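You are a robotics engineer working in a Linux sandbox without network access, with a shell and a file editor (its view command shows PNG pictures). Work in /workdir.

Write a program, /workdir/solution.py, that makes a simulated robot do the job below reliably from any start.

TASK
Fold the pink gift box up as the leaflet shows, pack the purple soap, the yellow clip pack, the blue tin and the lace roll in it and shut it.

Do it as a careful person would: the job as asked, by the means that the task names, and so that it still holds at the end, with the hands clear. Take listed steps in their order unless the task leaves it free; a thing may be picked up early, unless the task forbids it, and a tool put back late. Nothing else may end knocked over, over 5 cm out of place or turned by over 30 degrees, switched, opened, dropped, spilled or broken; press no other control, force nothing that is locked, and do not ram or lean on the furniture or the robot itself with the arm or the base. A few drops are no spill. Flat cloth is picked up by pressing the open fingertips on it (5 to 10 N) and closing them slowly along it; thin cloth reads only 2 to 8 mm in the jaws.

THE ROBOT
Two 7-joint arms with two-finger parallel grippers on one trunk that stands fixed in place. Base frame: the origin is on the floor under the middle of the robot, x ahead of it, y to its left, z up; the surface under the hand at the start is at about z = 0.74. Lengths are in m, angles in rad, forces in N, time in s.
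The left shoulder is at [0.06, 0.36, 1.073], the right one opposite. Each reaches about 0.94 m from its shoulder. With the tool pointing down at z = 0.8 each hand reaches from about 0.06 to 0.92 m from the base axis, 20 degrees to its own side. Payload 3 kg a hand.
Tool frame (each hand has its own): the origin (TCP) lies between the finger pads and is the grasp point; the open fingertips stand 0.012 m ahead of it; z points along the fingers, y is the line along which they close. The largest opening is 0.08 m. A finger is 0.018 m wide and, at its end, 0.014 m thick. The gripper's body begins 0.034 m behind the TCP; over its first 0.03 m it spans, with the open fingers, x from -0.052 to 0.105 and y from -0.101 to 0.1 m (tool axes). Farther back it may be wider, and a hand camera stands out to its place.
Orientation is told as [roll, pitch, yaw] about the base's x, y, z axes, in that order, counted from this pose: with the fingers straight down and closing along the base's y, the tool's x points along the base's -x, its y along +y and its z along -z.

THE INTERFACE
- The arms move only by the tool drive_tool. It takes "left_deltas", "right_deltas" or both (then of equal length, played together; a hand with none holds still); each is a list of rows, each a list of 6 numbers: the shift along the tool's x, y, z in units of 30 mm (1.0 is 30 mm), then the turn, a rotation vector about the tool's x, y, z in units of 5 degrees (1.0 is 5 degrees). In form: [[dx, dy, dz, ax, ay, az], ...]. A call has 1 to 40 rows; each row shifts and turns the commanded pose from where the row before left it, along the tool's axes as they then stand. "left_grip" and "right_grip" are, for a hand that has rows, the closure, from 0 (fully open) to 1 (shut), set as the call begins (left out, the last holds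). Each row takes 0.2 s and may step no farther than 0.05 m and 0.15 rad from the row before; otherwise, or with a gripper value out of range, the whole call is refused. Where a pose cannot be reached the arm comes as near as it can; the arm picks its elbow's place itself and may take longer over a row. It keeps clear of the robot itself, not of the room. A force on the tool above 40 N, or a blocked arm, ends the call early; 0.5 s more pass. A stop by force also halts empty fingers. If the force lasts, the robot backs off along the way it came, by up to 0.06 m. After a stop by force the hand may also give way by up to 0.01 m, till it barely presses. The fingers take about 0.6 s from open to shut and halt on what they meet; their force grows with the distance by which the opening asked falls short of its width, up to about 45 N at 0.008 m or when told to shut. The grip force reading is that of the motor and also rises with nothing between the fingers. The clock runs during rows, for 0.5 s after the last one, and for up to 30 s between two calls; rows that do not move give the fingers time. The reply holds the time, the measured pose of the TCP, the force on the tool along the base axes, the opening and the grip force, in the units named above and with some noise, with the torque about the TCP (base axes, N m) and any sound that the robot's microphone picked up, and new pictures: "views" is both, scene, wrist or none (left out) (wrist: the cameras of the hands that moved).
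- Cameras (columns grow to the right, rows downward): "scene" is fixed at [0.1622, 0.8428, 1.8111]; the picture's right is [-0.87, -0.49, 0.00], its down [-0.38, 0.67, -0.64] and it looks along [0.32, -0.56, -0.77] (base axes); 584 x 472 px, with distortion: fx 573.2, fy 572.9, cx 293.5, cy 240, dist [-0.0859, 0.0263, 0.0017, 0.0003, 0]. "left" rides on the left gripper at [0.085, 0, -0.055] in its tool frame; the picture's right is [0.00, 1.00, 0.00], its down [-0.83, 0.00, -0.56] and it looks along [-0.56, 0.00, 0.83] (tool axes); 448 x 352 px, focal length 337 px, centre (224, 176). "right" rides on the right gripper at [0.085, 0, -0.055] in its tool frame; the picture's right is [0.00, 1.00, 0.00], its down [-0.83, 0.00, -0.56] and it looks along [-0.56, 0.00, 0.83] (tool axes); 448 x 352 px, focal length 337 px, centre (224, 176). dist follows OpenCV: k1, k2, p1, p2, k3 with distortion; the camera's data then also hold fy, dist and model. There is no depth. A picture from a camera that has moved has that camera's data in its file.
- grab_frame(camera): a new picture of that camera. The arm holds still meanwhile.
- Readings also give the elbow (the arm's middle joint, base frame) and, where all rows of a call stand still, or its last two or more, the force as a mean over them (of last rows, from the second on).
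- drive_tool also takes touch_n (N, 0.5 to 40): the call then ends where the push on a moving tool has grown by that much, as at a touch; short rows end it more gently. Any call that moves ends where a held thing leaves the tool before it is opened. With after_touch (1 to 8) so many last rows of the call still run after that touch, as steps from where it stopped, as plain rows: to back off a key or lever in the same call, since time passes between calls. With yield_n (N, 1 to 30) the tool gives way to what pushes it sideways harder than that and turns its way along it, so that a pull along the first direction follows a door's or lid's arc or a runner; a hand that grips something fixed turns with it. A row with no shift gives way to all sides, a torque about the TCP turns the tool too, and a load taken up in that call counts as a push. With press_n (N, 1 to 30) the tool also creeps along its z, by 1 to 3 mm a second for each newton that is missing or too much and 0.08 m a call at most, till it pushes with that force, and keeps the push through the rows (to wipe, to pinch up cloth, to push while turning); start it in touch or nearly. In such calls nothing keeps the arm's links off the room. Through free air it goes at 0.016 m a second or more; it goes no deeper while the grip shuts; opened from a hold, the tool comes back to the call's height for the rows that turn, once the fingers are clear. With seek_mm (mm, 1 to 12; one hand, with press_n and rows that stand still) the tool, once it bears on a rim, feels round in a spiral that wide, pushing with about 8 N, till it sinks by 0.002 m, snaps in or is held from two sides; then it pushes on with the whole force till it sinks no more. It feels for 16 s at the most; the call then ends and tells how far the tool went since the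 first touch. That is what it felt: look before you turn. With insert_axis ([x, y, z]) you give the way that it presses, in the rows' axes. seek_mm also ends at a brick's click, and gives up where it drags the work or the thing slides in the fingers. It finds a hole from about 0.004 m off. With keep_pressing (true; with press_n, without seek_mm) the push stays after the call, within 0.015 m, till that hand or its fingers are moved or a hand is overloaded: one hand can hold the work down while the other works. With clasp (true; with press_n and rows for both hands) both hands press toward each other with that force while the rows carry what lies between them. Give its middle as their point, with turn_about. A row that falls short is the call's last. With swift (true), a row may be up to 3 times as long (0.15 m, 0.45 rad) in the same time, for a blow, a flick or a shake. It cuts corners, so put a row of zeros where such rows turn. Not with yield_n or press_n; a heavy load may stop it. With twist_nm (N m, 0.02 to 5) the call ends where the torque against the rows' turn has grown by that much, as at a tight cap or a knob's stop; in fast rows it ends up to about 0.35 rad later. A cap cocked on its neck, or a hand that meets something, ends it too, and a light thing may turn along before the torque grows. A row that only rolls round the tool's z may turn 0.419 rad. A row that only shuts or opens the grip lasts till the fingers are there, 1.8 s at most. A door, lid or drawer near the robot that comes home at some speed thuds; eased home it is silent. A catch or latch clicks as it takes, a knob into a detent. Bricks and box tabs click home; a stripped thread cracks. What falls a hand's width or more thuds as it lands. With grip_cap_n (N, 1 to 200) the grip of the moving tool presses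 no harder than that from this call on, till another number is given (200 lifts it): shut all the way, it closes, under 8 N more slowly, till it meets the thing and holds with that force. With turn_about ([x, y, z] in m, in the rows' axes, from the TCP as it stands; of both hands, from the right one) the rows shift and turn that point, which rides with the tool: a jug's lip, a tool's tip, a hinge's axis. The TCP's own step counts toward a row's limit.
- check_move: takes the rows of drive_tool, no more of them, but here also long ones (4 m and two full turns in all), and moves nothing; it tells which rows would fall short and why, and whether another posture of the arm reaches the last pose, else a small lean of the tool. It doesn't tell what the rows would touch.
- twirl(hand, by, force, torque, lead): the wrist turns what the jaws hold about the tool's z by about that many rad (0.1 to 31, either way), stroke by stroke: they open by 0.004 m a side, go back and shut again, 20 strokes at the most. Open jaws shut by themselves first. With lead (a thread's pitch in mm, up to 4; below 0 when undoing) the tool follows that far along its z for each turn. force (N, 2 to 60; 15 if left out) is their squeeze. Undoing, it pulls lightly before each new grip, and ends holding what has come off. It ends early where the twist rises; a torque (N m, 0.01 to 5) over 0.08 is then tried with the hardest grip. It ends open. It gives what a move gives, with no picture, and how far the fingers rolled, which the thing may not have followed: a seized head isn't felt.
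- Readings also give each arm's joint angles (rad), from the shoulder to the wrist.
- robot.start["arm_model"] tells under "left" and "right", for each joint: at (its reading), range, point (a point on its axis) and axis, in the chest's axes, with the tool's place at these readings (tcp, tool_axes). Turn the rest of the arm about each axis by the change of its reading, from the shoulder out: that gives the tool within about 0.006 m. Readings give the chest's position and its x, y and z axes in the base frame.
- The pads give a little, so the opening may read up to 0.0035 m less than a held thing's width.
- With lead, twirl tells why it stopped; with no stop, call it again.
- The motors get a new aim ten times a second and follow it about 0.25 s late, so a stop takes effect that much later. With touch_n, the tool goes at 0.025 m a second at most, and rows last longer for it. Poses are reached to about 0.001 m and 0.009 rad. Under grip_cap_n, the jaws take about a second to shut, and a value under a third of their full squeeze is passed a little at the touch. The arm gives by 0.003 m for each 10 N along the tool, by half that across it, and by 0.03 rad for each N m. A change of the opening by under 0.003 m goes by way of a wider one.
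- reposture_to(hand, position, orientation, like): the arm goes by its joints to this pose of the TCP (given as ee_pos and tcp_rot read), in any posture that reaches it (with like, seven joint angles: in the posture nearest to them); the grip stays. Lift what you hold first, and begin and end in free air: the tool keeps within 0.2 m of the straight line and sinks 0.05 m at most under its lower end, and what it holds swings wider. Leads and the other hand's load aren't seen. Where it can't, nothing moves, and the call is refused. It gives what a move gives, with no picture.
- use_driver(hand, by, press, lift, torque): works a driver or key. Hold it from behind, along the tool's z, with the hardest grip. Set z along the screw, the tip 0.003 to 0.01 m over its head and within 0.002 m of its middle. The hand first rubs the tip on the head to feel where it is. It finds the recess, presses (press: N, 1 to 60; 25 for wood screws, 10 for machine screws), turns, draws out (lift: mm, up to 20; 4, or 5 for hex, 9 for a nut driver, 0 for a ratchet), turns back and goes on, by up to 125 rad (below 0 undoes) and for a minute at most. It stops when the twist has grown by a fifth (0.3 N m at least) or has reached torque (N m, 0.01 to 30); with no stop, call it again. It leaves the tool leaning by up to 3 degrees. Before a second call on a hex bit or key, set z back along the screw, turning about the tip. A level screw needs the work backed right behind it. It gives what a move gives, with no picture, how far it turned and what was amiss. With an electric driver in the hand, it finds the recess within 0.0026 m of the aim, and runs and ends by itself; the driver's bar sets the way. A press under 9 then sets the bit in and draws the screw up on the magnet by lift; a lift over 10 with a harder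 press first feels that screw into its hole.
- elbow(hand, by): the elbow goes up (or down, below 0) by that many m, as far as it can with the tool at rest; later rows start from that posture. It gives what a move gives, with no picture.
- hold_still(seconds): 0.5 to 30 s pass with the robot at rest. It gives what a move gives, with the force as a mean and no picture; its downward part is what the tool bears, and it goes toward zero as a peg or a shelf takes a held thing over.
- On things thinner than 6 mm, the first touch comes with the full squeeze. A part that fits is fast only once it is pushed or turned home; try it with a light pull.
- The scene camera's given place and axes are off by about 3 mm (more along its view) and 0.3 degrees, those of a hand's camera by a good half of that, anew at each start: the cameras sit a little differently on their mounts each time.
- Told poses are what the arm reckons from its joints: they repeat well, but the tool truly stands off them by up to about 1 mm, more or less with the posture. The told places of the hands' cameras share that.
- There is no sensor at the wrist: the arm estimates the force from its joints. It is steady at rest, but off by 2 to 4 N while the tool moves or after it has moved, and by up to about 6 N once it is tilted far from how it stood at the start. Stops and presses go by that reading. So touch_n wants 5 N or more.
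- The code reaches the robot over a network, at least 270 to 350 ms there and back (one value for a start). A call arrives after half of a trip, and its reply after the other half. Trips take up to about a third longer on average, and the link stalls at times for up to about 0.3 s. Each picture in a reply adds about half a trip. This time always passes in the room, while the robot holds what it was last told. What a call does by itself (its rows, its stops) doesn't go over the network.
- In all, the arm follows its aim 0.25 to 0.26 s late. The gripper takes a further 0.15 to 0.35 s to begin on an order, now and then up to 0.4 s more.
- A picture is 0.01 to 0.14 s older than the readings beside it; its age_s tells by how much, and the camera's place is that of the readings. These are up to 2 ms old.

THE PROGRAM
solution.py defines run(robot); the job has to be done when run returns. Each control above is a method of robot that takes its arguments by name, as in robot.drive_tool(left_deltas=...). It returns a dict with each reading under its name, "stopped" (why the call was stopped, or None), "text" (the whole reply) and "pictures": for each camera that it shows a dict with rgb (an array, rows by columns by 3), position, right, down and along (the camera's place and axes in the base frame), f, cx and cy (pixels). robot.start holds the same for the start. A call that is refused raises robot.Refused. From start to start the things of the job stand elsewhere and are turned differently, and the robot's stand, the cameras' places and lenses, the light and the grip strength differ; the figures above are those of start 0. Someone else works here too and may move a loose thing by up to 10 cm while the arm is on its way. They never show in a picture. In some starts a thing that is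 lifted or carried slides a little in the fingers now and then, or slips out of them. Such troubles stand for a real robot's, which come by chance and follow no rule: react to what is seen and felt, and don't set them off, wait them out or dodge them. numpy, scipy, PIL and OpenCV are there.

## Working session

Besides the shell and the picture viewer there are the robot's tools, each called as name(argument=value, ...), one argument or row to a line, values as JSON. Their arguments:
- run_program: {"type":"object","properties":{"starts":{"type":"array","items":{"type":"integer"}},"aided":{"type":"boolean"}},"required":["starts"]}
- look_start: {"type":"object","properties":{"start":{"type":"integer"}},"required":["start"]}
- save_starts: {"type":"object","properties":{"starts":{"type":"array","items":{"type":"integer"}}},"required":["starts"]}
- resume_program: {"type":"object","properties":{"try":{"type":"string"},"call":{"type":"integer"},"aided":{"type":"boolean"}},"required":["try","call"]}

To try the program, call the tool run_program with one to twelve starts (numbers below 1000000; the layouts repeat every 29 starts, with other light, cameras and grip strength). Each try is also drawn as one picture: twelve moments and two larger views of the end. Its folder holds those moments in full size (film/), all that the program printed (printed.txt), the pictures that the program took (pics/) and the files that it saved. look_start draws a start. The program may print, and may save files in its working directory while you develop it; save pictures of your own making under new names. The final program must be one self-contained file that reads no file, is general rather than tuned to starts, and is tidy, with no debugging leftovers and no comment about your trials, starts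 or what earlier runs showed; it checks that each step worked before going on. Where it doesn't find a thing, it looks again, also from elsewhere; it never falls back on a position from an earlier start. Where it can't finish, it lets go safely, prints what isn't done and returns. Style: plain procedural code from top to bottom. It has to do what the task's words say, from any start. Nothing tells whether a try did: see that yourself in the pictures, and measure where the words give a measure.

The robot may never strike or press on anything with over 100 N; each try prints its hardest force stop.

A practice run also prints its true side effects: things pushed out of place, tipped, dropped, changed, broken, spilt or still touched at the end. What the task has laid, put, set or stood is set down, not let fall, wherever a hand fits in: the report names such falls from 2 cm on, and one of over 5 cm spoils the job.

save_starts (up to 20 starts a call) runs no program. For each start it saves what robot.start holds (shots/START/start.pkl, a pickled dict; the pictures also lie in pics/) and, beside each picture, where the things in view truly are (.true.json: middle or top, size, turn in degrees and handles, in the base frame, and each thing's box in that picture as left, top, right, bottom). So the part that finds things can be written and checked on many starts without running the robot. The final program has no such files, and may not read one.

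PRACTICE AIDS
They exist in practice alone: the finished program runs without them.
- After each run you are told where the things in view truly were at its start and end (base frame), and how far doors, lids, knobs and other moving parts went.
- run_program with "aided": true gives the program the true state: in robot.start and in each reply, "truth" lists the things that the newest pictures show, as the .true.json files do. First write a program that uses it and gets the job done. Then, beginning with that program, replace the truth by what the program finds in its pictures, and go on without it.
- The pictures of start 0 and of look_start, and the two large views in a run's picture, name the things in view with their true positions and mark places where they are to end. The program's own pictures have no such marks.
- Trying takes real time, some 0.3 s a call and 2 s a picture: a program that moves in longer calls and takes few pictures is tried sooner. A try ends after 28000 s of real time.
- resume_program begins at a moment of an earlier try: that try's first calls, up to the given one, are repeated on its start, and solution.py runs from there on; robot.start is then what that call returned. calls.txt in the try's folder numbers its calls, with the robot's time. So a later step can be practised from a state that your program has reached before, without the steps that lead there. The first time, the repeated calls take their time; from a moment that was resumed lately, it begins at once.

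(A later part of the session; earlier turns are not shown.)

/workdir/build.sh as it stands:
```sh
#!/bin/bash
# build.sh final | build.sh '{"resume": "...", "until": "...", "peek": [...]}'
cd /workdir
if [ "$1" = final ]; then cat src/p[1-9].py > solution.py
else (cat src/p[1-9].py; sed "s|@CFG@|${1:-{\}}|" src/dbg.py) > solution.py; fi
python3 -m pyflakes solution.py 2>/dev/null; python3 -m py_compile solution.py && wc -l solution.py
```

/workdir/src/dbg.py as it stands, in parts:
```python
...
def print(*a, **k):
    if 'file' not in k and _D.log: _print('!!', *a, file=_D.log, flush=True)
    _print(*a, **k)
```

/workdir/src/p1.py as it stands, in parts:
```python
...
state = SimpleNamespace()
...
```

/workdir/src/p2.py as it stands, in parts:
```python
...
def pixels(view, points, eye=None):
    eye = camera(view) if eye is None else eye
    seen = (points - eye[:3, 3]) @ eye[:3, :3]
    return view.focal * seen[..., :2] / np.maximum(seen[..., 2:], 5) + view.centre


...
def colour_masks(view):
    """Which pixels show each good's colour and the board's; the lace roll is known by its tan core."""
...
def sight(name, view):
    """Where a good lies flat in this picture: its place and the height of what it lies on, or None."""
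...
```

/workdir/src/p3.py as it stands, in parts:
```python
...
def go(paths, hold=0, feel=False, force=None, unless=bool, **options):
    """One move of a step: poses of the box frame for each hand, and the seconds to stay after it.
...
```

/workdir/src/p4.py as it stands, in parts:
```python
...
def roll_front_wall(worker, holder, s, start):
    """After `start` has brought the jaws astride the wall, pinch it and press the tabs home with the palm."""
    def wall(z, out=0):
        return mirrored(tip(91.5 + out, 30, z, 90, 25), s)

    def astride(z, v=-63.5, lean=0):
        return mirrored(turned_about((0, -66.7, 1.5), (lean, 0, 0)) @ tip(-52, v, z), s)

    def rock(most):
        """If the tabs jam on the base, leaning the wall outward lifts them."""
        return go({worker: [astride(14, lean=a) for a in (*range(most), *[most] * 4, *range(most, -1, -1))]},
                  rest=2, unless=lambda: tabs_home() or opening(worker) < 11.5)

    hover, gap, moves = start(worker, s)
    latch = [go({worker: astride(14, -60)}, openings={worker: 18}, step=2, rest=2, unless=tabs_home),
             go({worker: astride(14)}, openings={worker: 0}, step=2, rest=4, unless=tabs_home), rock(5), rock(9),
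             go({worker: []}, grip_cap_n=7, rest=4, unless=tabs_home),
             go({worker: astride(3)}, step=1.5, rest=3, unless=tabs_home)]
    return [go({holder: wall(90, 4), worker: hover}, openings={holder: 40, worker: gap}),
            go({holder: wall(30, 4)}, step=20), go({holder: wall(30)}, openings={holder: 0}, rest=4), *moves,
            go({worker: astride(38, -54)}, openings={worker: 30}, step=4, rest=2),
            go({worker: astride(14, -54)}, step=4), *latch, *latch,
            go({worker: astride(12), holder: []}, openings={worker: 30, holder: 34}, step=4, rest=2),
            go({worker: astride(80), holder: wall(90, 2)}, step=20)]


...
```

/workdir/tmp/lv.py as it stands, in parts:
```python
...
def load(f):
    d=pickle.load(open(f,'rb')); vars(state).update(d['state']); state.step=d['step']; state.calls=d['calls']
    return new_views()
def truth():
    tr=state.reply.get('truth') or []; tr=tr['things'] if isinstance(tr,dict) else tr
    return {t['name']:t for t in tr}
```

```bash
cd /workdir && ls runs/077_start5 runs/077_start26 | tr '\n' ' '; cat runs/077_start5/calls.txt | sed -n '115,156p' | cut -c1-120
```

```text
runs/077_start26: calls.txt ck_0.pkl ck_100.pkl ck_112.pkl ck_124.pkl ck_134.pkl ck_172.pkl ck_191.pkl ck_212.pkl ck_233.pkl ck_24.pkl ck_3.pkl ck_34.pkl ck_56.pkl ck_68.pkl ck_78.pkl ck_90.pkl film film.png log.txt pics printed.txt solution.py v001.pkl v002.pkl v003.pkl v004.pkl v005.pkl v006.pkl v007.pkl v008.pkl v009.pkl v010.pkl v011.pkl v012.pkl v013.pkl v014.pkl v015.pkl v016.pkl v017.pkl v018.pkl v019.pkl v020.pkl v021.pkl v022.pkl v023.pkl v024.pkl v025.pkl v026.pkl v027.pkl v028.pkl v029.pkl v030.pkl v031.pkl  runs/077_start5: calls.txt ck_0.pkl ck_104.pkl ck_143.pkl ck_153.pkl ck_175.pkl ck_185.pkl ck_207.pkl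 ck_25.pkl ck_3.pkl ck_35.pkl ck_56.pkl ck_68.pkl ck_80.pkl ck_92.pkl film film.png log.txt pics printed.txt solution.py v001.pkl v002.pkl v003.pkl v004.pkl v005.pkl v006.pkl v007.pkl v008.pkl v009.pkl v010.pkl v011.pkl v012.pkl v013.pkl v014.pkl v015.pkl v016.pkl v017.pkl v018.pkl v019.pkl v020.pkl v021.pkl v022.pkl v023.pkl v024.pkl v025.pkl v026.pkl v027.pkl 115 337.4 s drive_tool
116 339.0 s drive_tool
117 340.5 s drive_tool
118 341.9 s drive_tool
119 346.8 s drive_tool
120 351.6 s hold_still
121 355.4 s drive_tool
122 358.1 s drive_tool
123 362.9 s drive_tool
124 368.8 s hold_still
125 372.6 s drive_tool
126 377.0 s drive_tool
127 380.0 s drive_tool
128 383.8 s hold_still
129 387.4 s drive_tool
130 389.0 s drive_tool
131 391.0 s drive_tool
132 392.6 s drive_tool
133 394.6 s drive_tool
134 396.6 s drive_tool
135 398.1 s drive_tool
136 401.1 s drive_tool
137 404.0 s drive_tool
138 406.0 s drive_tool
139 407.6 s drive_tool
140 410.6 s drive_tool
141 412.5 s drive_tool
142 414.1 s drive_tool
143 420.2 s drive_tool
144 422.6 s check_move
145 423.7 s reposture_to
146 424.6 s reposture_to
147 430.6 s drive_tool
148 432.6 s drive_tool
149 435.0 s drive_tool
150 441.0 s drive_tool
151 442.8 s drive_tool
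152 444.2 s drive_tool
153 450.4 s drive_tool
154 451.3 s check_move
155 452.3 s reposture_to
156 453.3 s reposture_to
```

```bash
cd /workdir && cp -r src old/src_077b && python3 - <<'E'
import re
p='src/p4.py'; s=open(p).read()
s=s.replace("""             go({worker: astride(3)}, step=1.5, rest=3, unless=tabs_home)]
""","""             go({worker: astride(3)}, step=1.5, rest=3, unless=tabs_home),
             go({worker: astride(3)}, force=(0, 0, -22), rest=2, unless=tabs_home),
             go({worker: astride(3)}, force=(0, 0, -30), rest=2, unless=tabs_home)]
""")
open(p,'w').write(s)
E
./build.sh '{"resume":"/workdir/runs/077_start5/ck_153.pkl","until":"left wing","peek":["front wall"],"show":["front wall","wall top","inner wall"],"cam":"scene","tries":1}'; grep -n "wings = \|for panel, ways in wings" src/p4.py; python3 -c "
import pickle; c=pickle.load(open('/workdir/runs/077_start5/ck_153.pkl','rb')); print(c['done'], c['calls'], c['state']['creased'])"
```

```text
1856 solution.py
269:    wings = {NAME_OF[s] + " wing": wing_ways(s) for s in NAME_OF}
276:    for panel, ways in wings.items():
['survey', 'left side', 'right side', 'right front ear', 'right back ear', 'left front ear', 'left back ear'] 153 ['left side', 'right side', 'right front ear', 'right back ear', 'left front ear', 'left back ear', 'front wall', 'wall top', 'inner wall']
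```

```bash
cd /workdir && ./build.sh '{"resume":"/workdir/runs/077_start5/ck_153.pkl","until":"right wing","peek":["front wall"],"show":["front wall","wall top","inner wall"],"cam":"scene","tries":1}'
```

```text
1856 solution.py
```

resume_program(
  try="077_start5",
  call=153,
  aided=true,
)

```text
start 5: the program ran to its end; ended at 545 s after 67 calls; force stops 0; side effects: none; picture: runs/078_start5/film.png
truly, at the start (base frame, m): pink gift box middle [0.618, 0.111, 0.741], turned -26.0 degrees; purple soap middle [0.67, -0.258, 0.757], turned 108.0 degrees; pink gift box inside top [0.619, 0.112, 0.743], turned -26.0 degrees; yellow clip pack middle [0.644, -0.178, 0.756], turned 108.0 degrees; blue tin middle [0.731, -0.15, 0.757], turned 108.0 degrees; lace roll middle [0.756, -0.23, 0.757], turned 108.0 degrees; pink gift box left side middle [0.513, 0.161, 0.741], turned to 0.0 degrees (shut 90.0, open 0.0); pink gift box back wall middle [0.657, 0.193, 0.741], turned to -0.0 degrees (shut 90.0, open 0.0); pink gift box front wall middle [0.578, 0.029, 0.741], turned to -0.0 degrees (shut 90.0, open 0.0); pink gift box left back ear middle [0.553, 0.243, 0.741], turned to 0.0 degrees (shut 90.0, open 0.0); pink gift box left front ear middle [0.473, 0.078, 0.741], turned to -0.0 degrees (shut 90.0, open 0.0); pink gift box wall top middle [0.566, 0.003, 0.741], turned to -0.0 degrees (shut 90.0, open 0.0); pink gift box right side middle [0.723, 0.061, 0.741], turned to 0.0 degrees (shut 90.0, open 0.0); pink gift box inner wall middle [0.554, -0.021, 0.741], turned to -0.0 degrees (shut 90.0, open 0.0); pink gift box right back ear middle [0.762, 0.142, 0.741], turned to 0.0 degrees (shut 90.0, open 0.0); pink gift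 box right front ear middle [0.682, -0.023, 0.741], turned to -0.0 degrees (shut 90.0, open 0.0)
truly, at the end (base frame, m): pink gift box middle [0.49, 0.219, 0.742], turned -61.0 degrees; purple soap middle [0.67, -0.258, 0.757], turned 108.0 degrees; pink gift box inside top [0.492, 0.22, 0.743], turned -61.0 degrees; yellow clip pack middle [0.644, -0.178, 0.756], turned 108.0 degrees; blue tin middle [0.731, -0.15, 0.757], turned 108.0 degrees; lace roll middle [0.756, -0.23, 0.757], turned 108.0 degrees; pink gift box right side middle [0.535, 0.139, 0.766], turned to 88.8 degrees (shut 90.0, open 0.0); pink gift box right back ear middle [0.578, 0.194, 0.767], turned to 87.6 degrees (shut 90.0, open 0.0); pink gift box left lid wing middle [0.596, 0.399, 0.742], turned to 0.5 degrees (shut 90.0, open 0.0); pink gift box wall top middle [0.435, 0.188, 0.791], turned to 82.3 degrees (shut 90.0, open 0.0); pink gift box left back ear middle [0.514, 0.306, 0.766], turned to 89.2 degrees (shut 90.0, open 0.0); pink gift box inner wall middle [0.438, 0.19, 0.767], turned to 96.8 degrees (shut 90.0, open 0.0); pink gift box front wall middle [0.432, 0.186, 0.766], turned to 89.5 degrees (shut 90.0, open 0.0); pink gift box lid middle [0.645, 0.306, 0.741], turned to 0.1 degrees (shut 90.0, open 0.0); pink gift box back wall middle [0.57, 0.264, 0.742], turned to -0.1 degrees (shut 90.0, open 0.0); pink gift box right lid wing middle [0.699, 0.216, 0.742], turned to 0.4 degrees (shut 90.0, open 0.0)
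truly, parts that move: pink gift box left side turns from 90 (shut) to 0 (open) degrees: 0 at the start, 0 to 134 on the way, 90.1 at the end; pink gift box back wall turns from 90 (shut) to 0 (open) degrees: -0 at the start, -0.5 to 0.9 on the way, -0.1 at the end; pink gift box front wall turns from 90 (shut) to 0 (open) degrees: -0 at the start, -0.2 to 90.8 on the way, 89.5 at the end; pink gift box left back ear turns from 90 (shut) to 0 (open) degrees: 0 at the start, 0 to 152.4 on the way, 89.2 at the end; pink gift box left front ear turns from 90 (shut) to 0 (open) degrees: -0 at the start, -0 to 153.3 on the way, 89.6 at the end; pink gift box wall top turns from 90 (shut) to 0 (open) degrees: -0 at the start, -0 to 82.3 on the way, 82.3 at the end; pink gift box right side turns from 90 (shut) to 0 (open) degrees: 0 at the start, 0 to 136 on the way, 88.8 at the end; pink gift box inner wall turns from 90 (shut) to 0 (open) degrees: -0 at the start, -0 to 122.1 on the way, 96.8 at the end
```

```bash
cd /workdir && grep -v CHECK runs/078_start5/log.txt | cut -c1-220
```

```text
front wall (call 153, real 466)
155 UNWIND left [-92.  36.  88. 129. -43.  59. -68.] [-12.   2.   4. 131.  -0.  47. -98.] None t=455
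157 t=462 l[-95.5  30.1  90.1] F[-1  1  2] o40 r[  51.4 -114.3  102.8] F[-2  1 -1] o40 q5=-109
158 t=464 l[-95.3  30.2  29.8] F[-1  1  2] o40 | FW=52 WT=33 IW=71 box[0.3 0.4] 0
160 t=466 l[-91.3  30.6  30.1] F[0 1 2] o2/42 | FW=52 WT=33 IW=71 box[-0.2 -0.5] 0
162 t=469 r[  51.7 -114.6   46.4] F[-1  0 -1] o40 q5=-119 | FW=52 WT=33 IW=71 box[-0.2 -0.5] 0
164 t=476 r[ 51.8 -48.6  36.6] F[ 0 -2  0] o40 | FW=86 WT=39 IW=85 box[0.8 1.3] 1
166 t=479 r[ 51.9 -53.1  38.2] F[ 0 -1  3] o30 | FW=88 WT=40 IW=90 box[0.8 1.3] 0
168 t=482 r[ 51.8 -53.7  13.2] F[-1  1  0] o30 | FW=89 WT=47 IW=106 box[0.3 0.4] 0
170 t=484 r[ 52.1 -59.5  13.4] F[0 1 1] o16 STOP stopped in row 5 (right hand): the held thing left the tool; the commanded pose is now the measured one | FW=90 WT=50 IW=114 box[0.3 0.4] 0
172 t=486 r[ 52.  -60.4  13.9] F[0 1 0] o18 | FW=90 WT=49 IW=117 box[-0.2 -0.5] -1
174 t=489 r[ 52.2 -63.2  13.6] F[0 1 1] o9/32 | FW=91 WT=58 IW=121 box[0.3 0.4] 0
176 t=491 r[ 52.4 -63.4  14.2] F[ 0  0 -1] o9/10 | FW=90 WT=59 IW=120 box[0.3 0.4] 0
178 t=494 r[ 51.5 -62.8   8.6] F[ 1  0 10] o9/8 | FW=90 WT=60 IW=119 box[-0.6  0.9] 0
180 t=496 r[ 51.5 -62.9   8.5] F[ 2  0 10] o9/8 | FW=90 WT=60 IW=119 box[-0.6  0.9] 0
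182 t=498 r[ 51.4 -62.8   8.4] F[ 3 -4 18] o9/8 | FW=90 WT=61 IW=119 box[-0.6  0.9] 0
184 t=500 r[ 51.4 -62.7   8.3] F[ 1 -1 20] o9/8 | FW=90 WT=61 IW=118 box[-0.6  0.9] 0
186 t=502 r[ 51.4 -62.7   8.3] F[ 1 -2 20] o9/8 | FW=90 WT=61 IW=118 box[-0.6  0.9] 0
188 t=504 r[ 51.2 -62.7   8.1] F[ 1 -2 25] o9/8 | FW=90 WT=63 IW=117 box[-0.6  0.9] 0
190 t=506 r[ 51.2 -62.8   7.8] F[ 0 -2 28] o9/8 | FW=90 WT=65 IW=115 box[-0.6  0.9] 0
192 t=508 r[ 51.2 -62.9   7.6] F[ 0  1 29] o9/8 | FW=90 WT=67 IW=113 box[-0.6  0.9] 0
194 t=511 r[ 51.9 -62.2   8.4] F[-1  1  1] o18 | FW=89 WT=63 IW=107 box[-0.2 -0.5] -1
196 t=514 r[ 52.3 -64.2  13.3] F[ 2  1 -3] o9/42 | FW=90 WT=63 IW=117 box[-0.2 -0.5] 0
198 t=516 r[ 51.5 -63.9  14.2] F[2 0 0] o9/10 | FW=90 WT=62 IW=117 box[-0.2 -0.5] 0
200 t=519 r[ 51.3 -63.8   8.1] F[ 2 -4 12] o9/8 | FW=90 WT=62 IW=117 box[-1.1  0. ] 0
202 t=521 r[ 51.4 -63.7   8.1] F[ 2 -4 12] o9/8 | FW=90 WT=62 IW=117 box[-1.1  0. ] 0
204 t=523 r[ 51.3 -63.7   8. ] F[ 0 -1 16] o9/8 | FW=90 WT=63 IW=117 box[-1.1  0. ] 0
206 t=525 r[ 51.2 -63.7   7.8] F[ 1 -2 20] o9/8 | FW=90 WT=64 IW=115 box[-1.1  0. ] 0
208 t=527 r[ 51.2 -63.7   7.7] F[ 1 -2 20] o9/8 | FW=90 WT=65 IW=115 box[-1.1  0. ] 0
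210 t=529 r[ 51.3 -63.8   7.2] F[ 3 -5 26] o9/9 | FW=90 WT=69 IW=111 box[-1.1  0. ] 0
212 t=531 r[ 51.3 -63.8   7.1] F[ 0  1 27] o9/8 | FW=90 WT=70 IW=110 box[-1.1  0. ] 0
214 t=533 r[ 51.4 -63.8   6.9] F[ 1  1 29] o9/8 | FW=90 WT=72 IW=108 box[-1.1  0. ] 0
216 t=536 l[-91.4  30.4  30.5] F[-2  0  2] o34 r[ 52.7 -66.1   6.4] F[-1  0  0] o30 heard: click, click | FW=90 WT=82 IW=97 box[ 0.2 -1.8] -1
218 t=538 l[-93.4  30.2  89.8] F[-2  0  2] o34 r[ 51.6 -64.2  79.8] F[0 0 1] o30 | FW=90 WT=82 IW=97 box[ 0.2 -1.8] -1
220 t=544 l[-147.   191.6  220.3] F[-1 -1  1] o80 r[146.6  21.1 220.9] F[0 0 2] o80
  look v23 c220 t=544 at[490,218,-61] mm=0.000 err[0.1,-0.5,0.3] FW=89/90 WT=80/82 IW=50/97
```

```bash
cd /workdir && python3 - <<'E'
p='src/p4.py'; s=open(p).read()
s=s.replace("""             go({worker: astride(3)}, force=(0, 0, -22), rest=2, unless=tabs_home),
             go({worker: astride(3)}, force=(0, 0, -30), rest=2, unless=tabs_home)]
""","""             go({worker: []}, rest=2, force=(0, 0, -28), hold=2, unless=tabs_home),
             go({worker: []}, openings={worker: 13}, rest=5, unless=tabs_home)]
""")
open(p,'w').write(s)
E
awk '/^front wall/{f=1} f' runs/077_start26/log.txt | grep -v CHECK | head -42 | cut -c1-200
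./build.sh '{"resume":"/workdir/runs/077_start26/ck_134.pkl","until":"right wing","peek":["front wall"],"show":["front wall","wall top","inner wall","left front ear","right front ear","left side","right side"],"cam":"scene","tries":2}'
```

```text
front wall (call 124, real 370)
  carry [488. 160. -50.]
128 t=386 l[-106.3   -0.2   89. ] F[ 0  1 -1] o40 r[359.6 119.2 259.7] F[0 0 0] o80
129 t=388 l[-95.5   0.1  27.6] F[-1  0  0] o40
130 t=390 l[-95.7  -0.2  27.6] F[ 0  1 -1] o2/40
131 t=395 l[-95.6 -74.8  27.5] F[0 0 6] o2/40
132 t=397 l[-95.8   0.1  26.3] F[ 2  0 -2] o30
133 t=399 l[-104.7   -0.5   77.9] F[ 2  0 -2] o30
134 t=405 l[-130.1  163.9  219. ] F[ 2  0 -1] o80 r[130.2 -55.5 219.7] F[-1  0 -1] o80
  look v23 c134 t=405 at[488,160,-50] mm=0.000 err[0.3,-0.7,0.2] FW=-1/0 WT=1/0 IW=2
138 t=415 l[-96.   30.2  89.7] F[ 2  1 -1] o40 r[ -15.4 -226.9   90.5] F[-1  1 -2] o54
139 t=417 l[-95.6  30.   29.4] F[ 1 -1 -2] o40
140 t=419 l[-91.5  30.7  29.6] F[ 1  0 -2] o2/40
141 t=421 r[ -15.2 -188.2    8.4] F[-3  0  0] o54 q3=-113
142 t=423 r[ -15.1 -188.     4.4] F[-2 -1  4] o54 q3=-113
143 t=425 r[ -15.  -213.5    9.6] F[-2  1 -1] o54 q3=-112
144 t=428 r[ -15.3 -206.     2.2] F[-1 -8  0] o53 q3=-113
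145 t=430 r[ -15.2 -204.9    2.2] F[ -1 -10   0] o53 q3=-113
146 t=431 r[ -15.4 -203.7    2.5] F[  1 -11   1] o53 q3=-113
147 t=433 r[ -14.7 -203.2    2.2] F[  0 -10   1] o53 q3=-113
148 t=434 r[ -14.4 -202.4    2.7] F[  2 -12  -1] o53 q3=-113
149 t=439 r[ -14.9 -179.    43. ] F[  0 -11   4] o53
150 t=444 l[-93.   35.5  31.3] F[-2 12 -1] o2/40 r[ -14.8 -178.7   43.3] F[  1 -10   6] o53
151 t=448 r[  52.6 -219.     4. ] F[-3  0 -1] o54 q3=-113
152 t=451 r[  51.7 -199.6   25.4] F[ 0 -1 -2] o54 q3=-110
153 t=456 r[ 52.1 -88.5  88.3] F[-2 -1  1] o54
154 t=462 l[-91.6  30.7  29.6] F[1 2 0] o2/40 r[ 51.9 -88.   88.2] F[-2 -1  2] o54
155 t=466 r[  52.3 -186.5   55. ] F[-2 -1  1] o54
156 t=470 r[  52.1 -104.1   75. ] F[-2 -3  2] o54
157 t=473 r[ 51.6 -86.3  58.2] F[-1  0  8] o54 q3=-109
158 t=477 l[-91.6  30.5  29.6] F[ 1  2 -2] o2/40 r[ 51.8 -86.5  57.5] F[-1  0  7] o54 q3=-109
159 t=481 r[ 51.7 -57.6  44.7] F[-1 -2 15] o54
160 t=483 r[ 50.9 -53.6  40.4] F[-4 -2  7] o31/5
161 t=485 r[ 51.4 -53.2  23.6] F[-1 -2 19] o31/6
162 t=487 r[ 52.1 -59.3  15.2] F[-3  0  4] o18
163 t=489 r[ 52.  -63.5  13.4] F[-1  0 -2] o8/40
164 t=491 r[ 52.  -63.6  13.4] F[-2  1  0] o9/10
165 t=494 r[ 51.7 -63.4   8.2] F[ 0 -5 13] o9/8
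166 t=497 r[ 52.3 -59.8  12.8] F[-3 -1 -4] o18
167 t=499 r[ 52.4 -63.7  12.8] F[-2  2 -2] o9/33
168 t=501 r[ 52.3 -63.6  12.7] F[-2  2 -1] o9/10
169 t=504 r[ 52.1 -63.3   8.2] F[-1 -5 12] o9/9
1856 solution.py
```

resume_program(
  try="077_start26",
  call=134,
  aided=true,
)

```text
start 26: the program ran to its end; ended at 518 s after 56 calls; force stops 0; side effects: none; picture: runs/079_start26/film.png
truly, at the start (base frame, m): pink gift box middle [0.519, 0.229, 0.741], turned -6.0 degrees; purple soap middle [0.554, -0.127, 0.757], turned -121.0 degrees; pink gift box inside top [0.519, 0.231, 0.743], turned -6.0 degrees; yellow clip pack middle [0.512, -0.199, 0.756], turned -121.0 degrees; blue tin middle [0.433, -0.153, 0.757], turned -121.0 degrees; lace roll middle [0.476, -0.08, 0.757], turned -121.0 degrees; pink gift box right back ear middle [0.644, 0.308, 0.741], turned to 0.0 degrees (shut 90.0, open 0.0); pink gift box back wall middle [0.528, 0.32, 0.741], turned to -0.0 degrees (shut 90.0, open 0.0); pink gift box right lid wing middle [0.642, 0.398, 0.741], turned to 0.0 degrees (shut 90.0, open 0.0); pink gift box lid middle [0.537, 0.406, 0.741], turned to -0.0 degrees (shut 90.0, open 0.0); board of goods middle [0.496, -0.141, 0.744], turned -121.0 degrees; pink gift box right side middle [0.635, 0.218, 0.741], turned to 0.0 degrees (shut 90.0, open 0.0); pink gift box lid flap middle [0.545, 0.487, 0.741], turned to 0.0 degrees (shut 90.0, open 0.0); pink gift box left lid wing middle [0.433, 0.419, 0.741], turned to 0.0 degrees (shut 90.0, open 0.0); pink gift box left back ear middle [0.413, 0.332, 0.741], turned to 0.0 degrees (shut 90.0, open 0.0); pink gift box left side middle [0.403, 0.241, 0.741], turned to 0.0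 degrees (shut 90.0, open 0.0)
truly, at the end (base frame, m): pink gift box middle [0.488, 0.161, 0.742], turned -50.0 degrees; purple soap middle [0.554, -0.127, 0.757], turned -121.0 degrees; pink gift box inside top [0.489, 0.162, 0.743], turned -50.0 degrees; yellow clip pack middle [0.512, -0.199, 0.756], turned -121.0 degrees; blue tin middle [0.433, -0.153, 0.757], turned -121.0 degrees; lace roll middle [0.476, -0.08, 0.757], turned -121.0 degrees; pink gift box right side middle [0.548, 0.091, 0.766], turned to 88.8 degrees (shut 90.0, open 0.0); pink gift box right back ear middle [0.579, 0.153, 0.767], turned to 87.9 degrees (shut 90.0, open 0.0); pink gift box wall top middle [0.44, 0.12, 0.791], turned to 81.1 degrees (shut 90.0, open 0.0); pink gift box left lid wing middle [0.557, 0.358, 0.742], turned to 0.4 degrees (shut 90.0, open 0.0); pink gift box inner wall middle [0.442, 0.122, 0.767], turned to 97.9 degrees (shut 90.0, open 0.0); pink gift box front wall middle [0.437, 0.117, 0.766], turned to 89.5 degrees (shut 90.0, open 0.0); pink gift box left back ear middle [0.495, 0.251, 0.766], turned to 88.4 degrees (shut 90.0, open 0.0); pink gift box lid middle [0.623, 0.276, 0.742], turned to 0.0 degrees (shut 90.0, open 0.0); pink gift box lid flap middle [0.685, 0.329, 0.741], turned to 0.0 degrees (shut 90.0, open 0.0); pink gift box back wall middle [0.557, 0.22, 0.742], turned to -0.0 degrees (shut 90.0, open 0.0)
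truly, parts that move: pink gift box right back ear turns from 90 (shut) to 0 (open) degrees: 0 at the start, -1.7 to 150.4 on the way, 87.9 at the end; pink gift box back wall turns from 90 (shut) to 0 (open) degrees: -0 at the start, -0.5 to 0.1 on the way, -0 at the end; pink gift box right lid wing turns from 90 (shut) to 0 (open) degrees: 0 at the start, 0 to 0.3 on the way, 0.3 at the end; pink gift box lid turns from 90 (shut) to 0 (open) degrees: -0 at the start, -0 to 0.1 on the way, 0 at the end; pink gift box right side turns from 90 (shut) to 0 (open) degrees: 0 at the start, 0 to 135.2 on the way, 88.8 at the end; pink gift box lid flap turns from 90 (shut) to 0 (open) degrees: 0 at the start, 0 to 0 on the way, 0 at the end; pink gift box left lid wing turns from 90 (shut) to 0 (open) degrees: 0 at the start, 0 to 0.4 on the way, 0.4 at the end; pink gift box left back ear turns from 90 (shut) to 0 (open) degrees: 0 at the start, -3.6 to 149.7 on the way, 88.4 at the end
```

```bash
cd /workdir && grep -v CHECK runs/079_start26/log.txt | cut -c1-220
```

```text
front wall (call 134, real 389)
137 UNWIND right [ 154.  -50. -101.  109.  -53.   70.  -18.] [ 38.  16.   1. 112.  -1.  52. -50.] None t=411
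138 t=418 l[-95.5  30.2  89.6] F[ 1  0 -1] o40 r[ -14.8 -226.6   90. ] F[-2  0  0] o54
139 t=421 l[-95.8  30.4  29.8] F[ 1  1 -1] o40 | RS=80 RFE=88 LS=80 LFE=89 box[-0.8  0.2] -0
141 t=423 l[-91.9  31.   30.2] F[ 0  1 -1] o2/39 | RS=79 RFE=88 LS=90 LFE=89 box[-0.1  1. ] 1
143 t=426 r[ -14.9 -188.3    9.8] F[-2  0  0] o54 | RS=79 RFE=88 LS=90 LFE=89 box[-0.1  1. ] 1
145 t=428 r[ -15.2 -188.1    4.7] F[-1 -3  5] o54 | RS=79 RFE=88 LS=90 LFE=89 box[-0.1  1. ] 1
147 t=430 r[ -15.  -214.1   10.2] F[ 0  0 -1] o54 | RS=79 RFE=88 LS=90 LFE=89 box[-0.1  1. ] 1
149 t=435 r[ -14.9 -206.2    2.6] F[ 1 -9  0] o53 | RS=79 RFE=88 LS=90 LFE=89 box[-0.4  3.8] 1
151 t=437 r[ -14.5 -205.6    2.5] F[ 2 -9  0] o53 | RS=79 RFE=88 LS=90 LFE=89 box[-1.1  4.5] 1
153 t=439 r[ -14.2 -204.9    2.6] F[ -1 -13   1] o53 | RS=79 RFE=88 LS=90 LFE=89 box[-1.1  4.5] 1
155 t=444 r[ -13.  -182.1   41.3] F[  1 -12   6] o53 | FW=1 WT=34 IW=19 RS=79 RFE=88 LS=90 LFE=89 box[-0.7  8. ] 2
157 t=450 l[-92.9  35.7  31.4] F[-3 12  0] o2/39 r[ -13.1 -181.8   41.6] F[  1 -11   6] o53
158 t=454 r[  52.5 -219.     4.7] F[-1  0  0] o54 | WT=16 IW=6 RS=79 RFE=88 LS=90 LFE=89 box[-0.8  0.2] 1
160 t=457 r[  52.7 -200.2   25. ] F[-2 -2 -2] o54 | FW=5 WT=22 IW=10 RS=79 RFE=88 LS=90 LFE=89 box[-0.3  2.4] 1
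162 t=462 r[ 52.1 -88.2  89.8] F[-2 -2  2] o54 | FW=76 WT=36 IW=17 RS=79 LS=90 LFE=89 box[-0.3  2.4] 1
164 t=469 l[-92.1  30.9  30. ] F[0 2 1] o2/40 r[ 52.1 -88.2  89.8] F[-2 -1  3] o54
165 t=473 r[  52.5 -186.4   56.6] F[-2 -1 -1] o54 | FW=42 WT=19 IW=8 RS=79 RFE=88 LS=90 LFE=89 box[-0.8  0.2] 1
167 t=478 r[  52.4 -103.9   75.2] F[-2 -2  2] o54 | FW=80 WT=27 IW=12 RS=79 LS=90 LFE=89 box[-0.1  1. ] 1
169 t=482 r[ 52.1 -84.2  61.5] F[-1  1 12] o54 | FW=86 WT=49 IW=34 RS=81 LS=90 LFE=90 box[-0.1  1. ] 1
171 t=486 l[-92.   30.7  30.1] F[0 1 1] o2/40 r[ 52.3 -85.5  58.4] F[-3  0  8] o54
172 t=490 r[ 52.6 -58.5  40.9] F[-1 -2  5] o54 | FW=91 WT=81 IW=37 RS=88 LS=90 LFE=94 box[0.4 3.2] 2
174 t=492 r[ 51.6 -53.7  39.8] F[-3 -1  2] o31 | FW=90 WT=87 IW=33 RS=89 LS=90 LFE=90 box[ 0.7 -1.1] -0
176 t=494 r[ 51.8 -53.2  16.5] F[-3  2  5] o30 | FW=90 WT=98 IW=51 RS=90 LS=90 LFE=90 box[-0.  -0.4] -0
178 t=497 r[ 51.7 -58.7  15.6] F[-2  3  0] o22/19 | FW=89 WT=95 IW=64 RS=90 LS=90 LFE=90 box[-0.7 -1.2] -0
180 t=500 r[ 51.9 -63.3  16.9] F[-2  2  5] o9/40 | FW=90 WT=72 IW=108 RS=88 LS=90 LFE=90 box[-0.8  0.2] -0
182 t=502 r[ 51.9 -63.3  16.8] F[-1  2  5] o9/10 | FW=90 WT=73 IW=107 RS=88 LS=90 LFE=90 box[-0.8  0.2] -0
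184 t=506 r[ 51.8 -62.4   7.5] F[-1 -1  9] o9/7 heard: click, click | FW=90 WT=81 IW=99 RS=89 LS=90 LFE=90 box[-0.8  0.2] 1
186 t=508 l[-92.2  30.7  30. ] F[1 0 0] o34 r[ 52.2 -63.9  11.7] F[-1  0 -1] o30 | FW=90 WT=81 IW=98 RS=89 LS=90 LFE=90 box[-0.8  0.2] -0
188 t=510 l[-93.9  30.9  90. ] F[ 0  0 -2] o34 r[ 52.2 -63.8  79.7] F[-2  1 -3] o30 | FW=90 WT=81 IW=98 RS=89 LS=90 LFE=90 box[-0.8  0.2] -0
190 t=518 l[-129.5  217.4  219.2] F[ 0  1 -1] o80 r[129.8  -3.2 220.1] F[-2 -2 -2] o80
  look v25 c190 t=518 at[488,161,-49] mm=0.000 err[0.2,-0.3,0.6] FW=88/90 WT=54/81 IW=76/98
```

```bash
cd /workdir && cat tmp/sh.py tmp/g.py tmp/lv.py; python3 tmp/sh.py 077_start7/34:lr 077_start7/39:lr 077_start20/51:lr 077_start2/40:lr 077_start22/39:lr 076_start8/42:lr
```

```text
exec(open('/workdir/tmp/lv.py').read())
ims=[]
for a in sys.argv[1:]:
    f,h=a.split(':'); s,n=f.split('/'); V=load(glob.glob(f'/workdir/runs/{s}/v{int(n):03d}.pkl')[0])
    for v in V:
        if v.hand[0] in h:
            im=overlay(v); labels=draw(v,state.place,state.angles)[0]; known=known_pixels(v,labels)
            d=cv2.morphologyEx((known&(np.abs((labels>=0)-v.pink)>0.7)).astype(np.uint8),cv2.MORPH_OPEN,np.ones((5,5),np.uint8))
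            D=cv2.resize(d,None,fx=2,fy=2,interpolation=cv2.INTER_NEAREST); e=(D!=np.roll(D,2,0))|(D!=np.roll(D,2,1)); im[e]=(255,255,0)
            cv2.putText(im,f'{a} {v.hand} {mismatch([v]):.3f}',(8,30),0,1,(0,255,255),2); ims.append(im)
mont(ims,3 if len(ims)>4 else 2,sc=0.55 if len(ims)>4 else 0.6)
exec(open('/workdir/tmp/lv.py').read())
st={n:[0,0,0,[]] for n in GOODS}
for run in sys.argv[1:]:
  for f in sorted(glob.glob(run+'/v*.pkl')):
    d=pickle.load(open(f,'rb'))
    if d['step'] not in GOODS: continue
    V=load(f); T=truth()
    if any(state.pinching.values()): continue
    for v in V:
        if abs(tool_pose(v.hand)[2,2]+cos(12))<0.005: continue
        for n in GOODS:
            l=sight(n,v); t=T.get(n); c=np.array(t['centre'])*1000 if t else None
            if t is not None:
                px=pixels(v,c+circle(42,9)); vis=(px>3).all() and (px<(445,349)).all() and sample(v.free.astype(np.float32),px[None]).min()>0.9
                if vis and n==state.step: st[n][0]+=1
                if vis and l is None and n==state.step: st[n][1]+=1; print('miss',f[9:],v.hand,n,c)
            if l is not None:
                e=np.linalg.norm(l.place[:2]-c[:2]) if t else 999
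                if e>4: st[n][2]+=1; print('bad',f[9:],v.hand,n,l.place,round(e,1))
                else: st[n][3].append(e)
for n,s in st.items(): print(n,s[:3],len(s[3]),np.percentile(s[3],[50,95]))
import sys,pickle,glob,time,json
exec(''.join(open(f'/workdir/src/p{p}.py').read() for p in (1,2,3,4,5)))
np.set_printoptions(precision=1,suppress=True,linewidth=200)
exec('def overlay'+open('/workdir/tmp/tv.py').read().split('def overlay')[1].split('def load')[0])
def load(f):
    d=pickle.load(open(f,'rb')); vars(state).update(d['state']); state.step=d['step']; state.calls=d['calls']
    return new_views()
def truth():
    tr=state.reply.get('truth') or []; tr=tr['things'] if isinstance(tr,dict) else tr
    return {t['name']:t for t in tr}
```

View /workdir/tmp/m1.png

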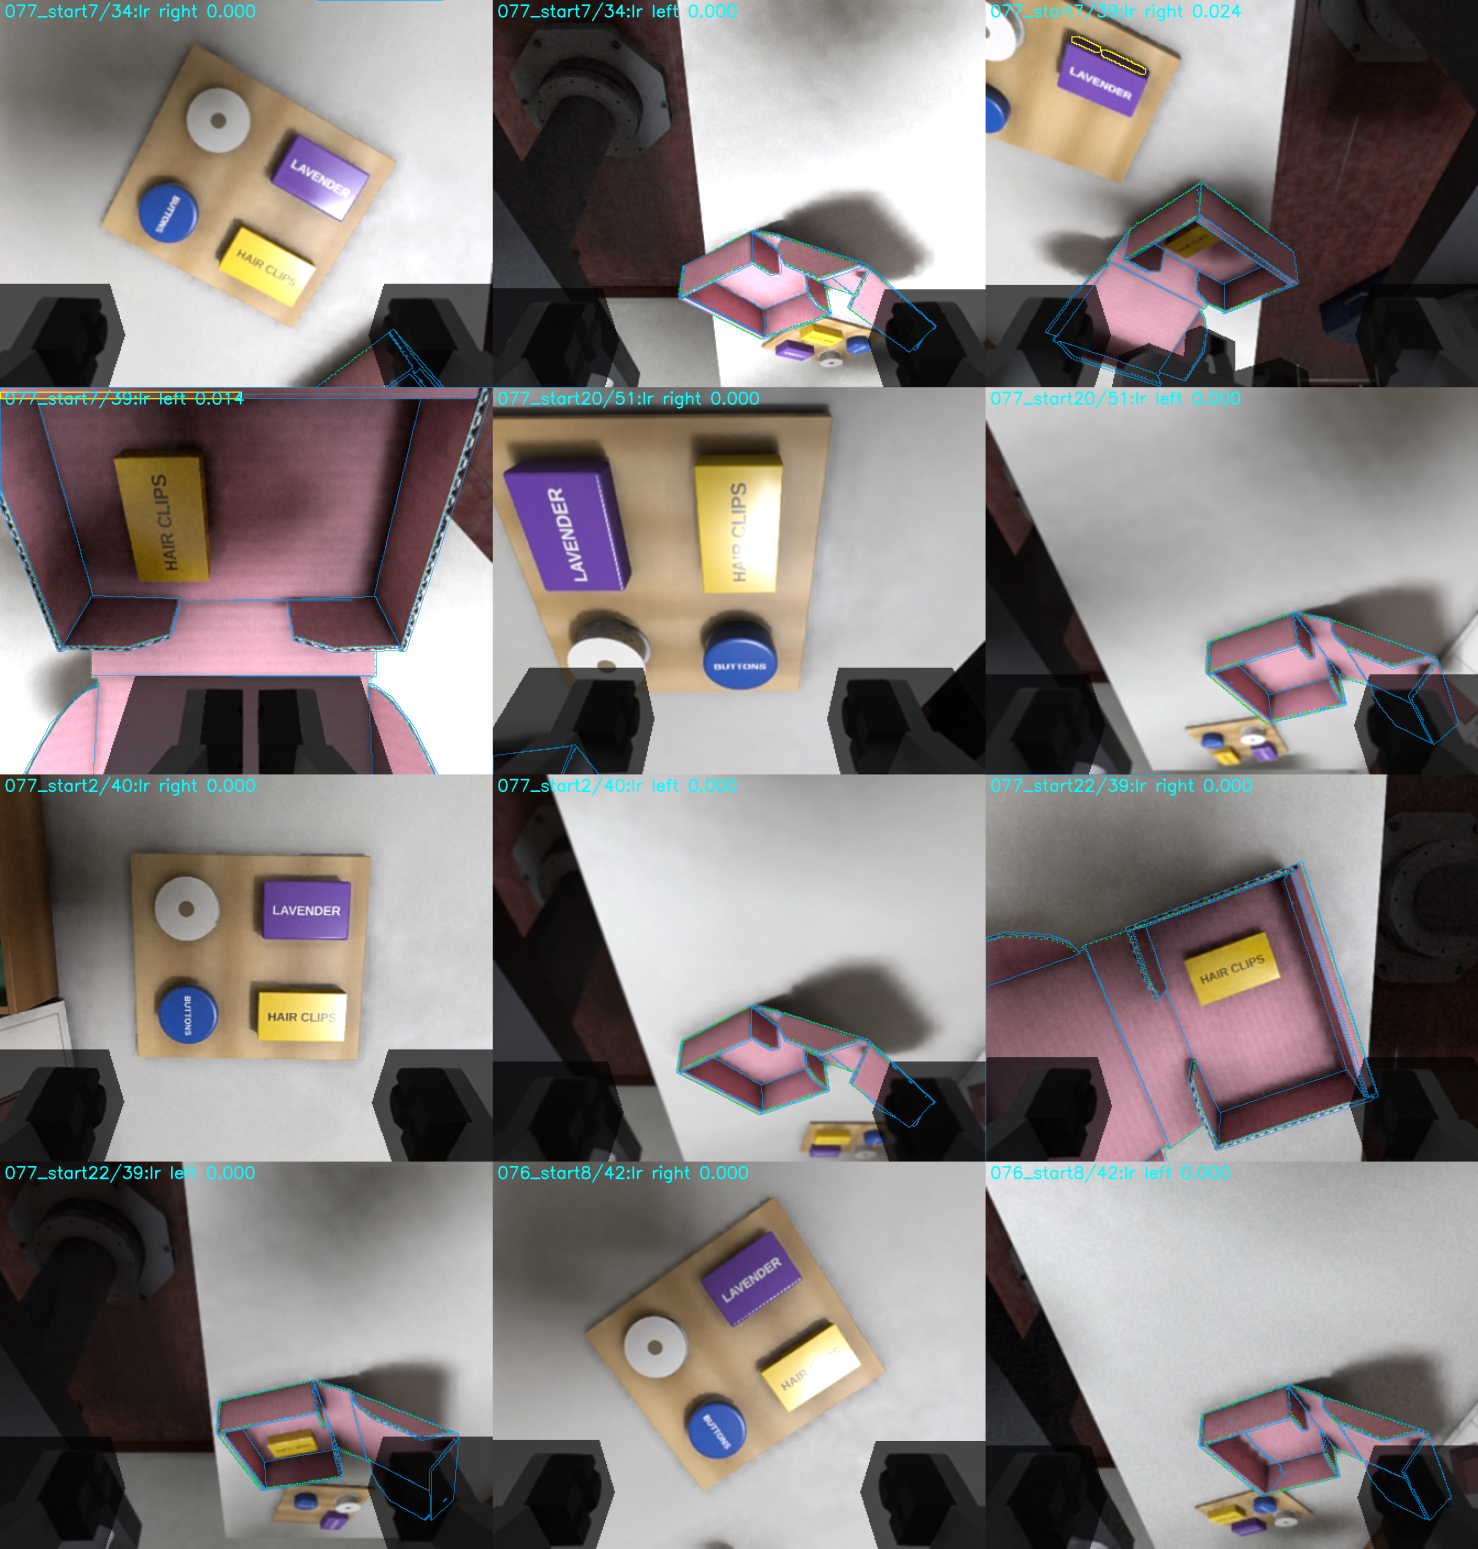

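```bash
cd /workdir && cat > tmp/g2.py <<'E'
exec(open('/workdir/tmp/lv.py').read())
ims=[]
_fg=fit_good
def fit_good(name,view,hull,level):
    p,m=_fg(name,view,hull,level); print('   fit',p,round(m,2),level,len(hull)); return p,m
for a in sys.argv[1:]:
    f,h=a.split(':'); s,n=f.split('/'); V=load(glob.glob(f'/workdir/runs/{s}/v{int(n):03d}.pkl')[0]); T=truth()
    for v in V:
        if v.hand[0] in h:
            name=state.step; print(a,name,np.array(T[name]['centre'])*1000); l=sight(name,v)
            px=pixels(v,np.array(T[name]['centre'])*1000).astype(int)
            im=np.clip(v.rgb,0,255).astype(np.uint8); m=colour_masks(v)[name]
            im2=im.copy(); im2[m]=(255,0,0); im2[v.free==0]//=2
            cr=lambda i: cv2.resize(cv2.getRectSubPix(i,(180,180),(float(px[0]),float(px[1]))),None,fx=1.3,fy=1.3)
            ims.append(np.vstack([cr(im),cr(im2)]))
from PIL import Image
while len(ims)%6: ims.append(ims[0]*0)
Image.fromarray(np.vstack([np.hstack(ims[i:i+6]) for i in range(0,len(ims),6)])).save('/workdir/tmp/m1.png')
E
python3 tmp/g.py runs/077_start{0,7,20,2,22,3,9} runs/076_start{4,8,12} | cut -c1-90 | tee tmp/g.out | tail -30; python3 tmp/g2.py $(grep ^miss tmp/g.out | awk '{print $2, $3}' | sed -E 's#.*start([0-9]+)/v([0-9]+).pkl (.).*#\1 \2 \3#' | while read s v h; do case $s in 4|8|12) r=076;; *) r=077;; esac; echo ${r}_start$s/$v:$h; done)
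```

```text
miss start0/v053.pkl left blue tin [424. 168. 752.]
miss start7/v034.pkl right yellow clip pack [600. -45. 756.]
miss start7/v039.pkl left yellow clip pack [501. 114. 751.]
miss start20/v051.pkl right yellow clip pack [ 442. -206.  756.]
miss start2/v040.pkl right yellow clip pack [ 640. -183.  756.]
miss start2/v060.pkl left blue tin [418. 163. 752.]
miss start22/v039.pkl right yellow clip pack [523.  69. 751.]
miss start22/v049.pkl right blue tin [ 568. -141.  757.]
miss start22/v055.pkl left blue tin [470. 144. 752.]
miss start3/v048.pkl right blue tin [ 510. -270.  757.]
miss start3/v054.pkl left blue tin [422. 166. 752.]
miss start9/v051.pkl left blue tin [493. 198. 752.]
miss start4/v046.pkl right yellow clip pack [517.  66. 751.]
miss start4/v060.pkl right purple soap [ 542. -148.  757.]
miss start8/v042.pkl right yellow clip pack [441. -89. 756.]
miss start8/v044.pkl right yellow clip pack [441. -89. 756.]
miss start12/v037.pkl right yellow clip pack [492.  91. 751.]
miss start12/v053.pkl right purple soap [ 550. -137.  757.]
miss start12/v057.pkl right purple soap [480. 117. 752.]
yellow clip pack [65, 9, 0] 130 [0.9 2.2]
lace roll [45, 0, 0] 122 [0.9 2. ]
blue tin [56, 7, 0] 90 [1.  1.9]
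purple soap [39, 3, 0] 83 [1.  1.9]
077_start0/053:l blue tin [424. 168. 752.]
   fit [424.9 166.7 112.4] 2.2 3.0 29
077_start7/034:r yellow clip pack [600. -45. 756.]
   fit [601.6 -44.2  57.6] 2.95 8.0 20
077_start7/039:l yellow clip pack [501. 114. 751.]
   fit [501.9 109.8 117.7] 20.06 3.0 15
   fit [537.1 138.8 120.2] 16.07 3.0 16
077_start20/051:r yellow clip pack [ 442. -206.  756.]
   fit [ 444.8 -207.7   13.2] 4.67 8.0 19
   fit [ 414.2 -140.9   18.4] 29.54 8.0 8
077_start2/040:r yellow clip pack [ 640. -183.  756.]
   fit [ 644.1 -183.2   89.2] 3.07 8.0 11
077_start2/060:l blue tin [418. 163. 752.]
   fit [420.4 160.8 172.6] 5.51 3.0 21
077_start22/039:r yellow clip pack [523.  69. 751.]
   fit [523.1  69.2 -68.5] 2.49 3.0 22
077_start22/049:r blue tin [ 568. -141.  757.]
   fit [ 571.3 -143.5  157.9] 7.61 8.0 19
077_start22/055:l blue tin [470. 144. 752.]
   fit [471.8 143.5 142.4] 2.41 3.0 21
077_start3/048:r blue tin [ 510. -270.  757.]
   fit [ 511.1 -271.9   83.7] 4.63 8.0 20
077_start3/054:l blue tin [422. 166. 752.]
   fit [422.2 164.4  37.7] 2.2 3.0 21
077_start9/051:l blue tin [493. 198. 752.]
   fit [493.6 196.7 157.5] 2.02 3.0 22
076_start4/046:r yellow clip pack [517.  66. 751.]
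   fit [516.7  66.7 109.2] 2.42 3.0 23
076_start4/060:r purple soap [ 542. -148.  757.]
   fit [ 544.8 -149.8   36.2] 8.37 8.0 18
076_start8/042:r yellow clip pack [441. -89. 756.]
   fit [442.1 -88.6 127.2] 4.95 8.0 15
076_start8/044:r yellow clip pack [441. -89. 756.]
   fit [439.6 -91.3 120.6] 8.88 8.0 15
076_start12/037:r yellow clip pack [492.  91. 751.]
   fit [492.2  91.2 119.7] 2.73 3.0 24
076_start12/053:r purple soap [ 550. -137.  757.]
   fit [ 550.6 -137.3   55.1] 4.46 8.0 21
076_start12/057:r purple soap [480. 117. 752.]
   fit [476.3 118.6 113.9] 5.34 3.0 15
```

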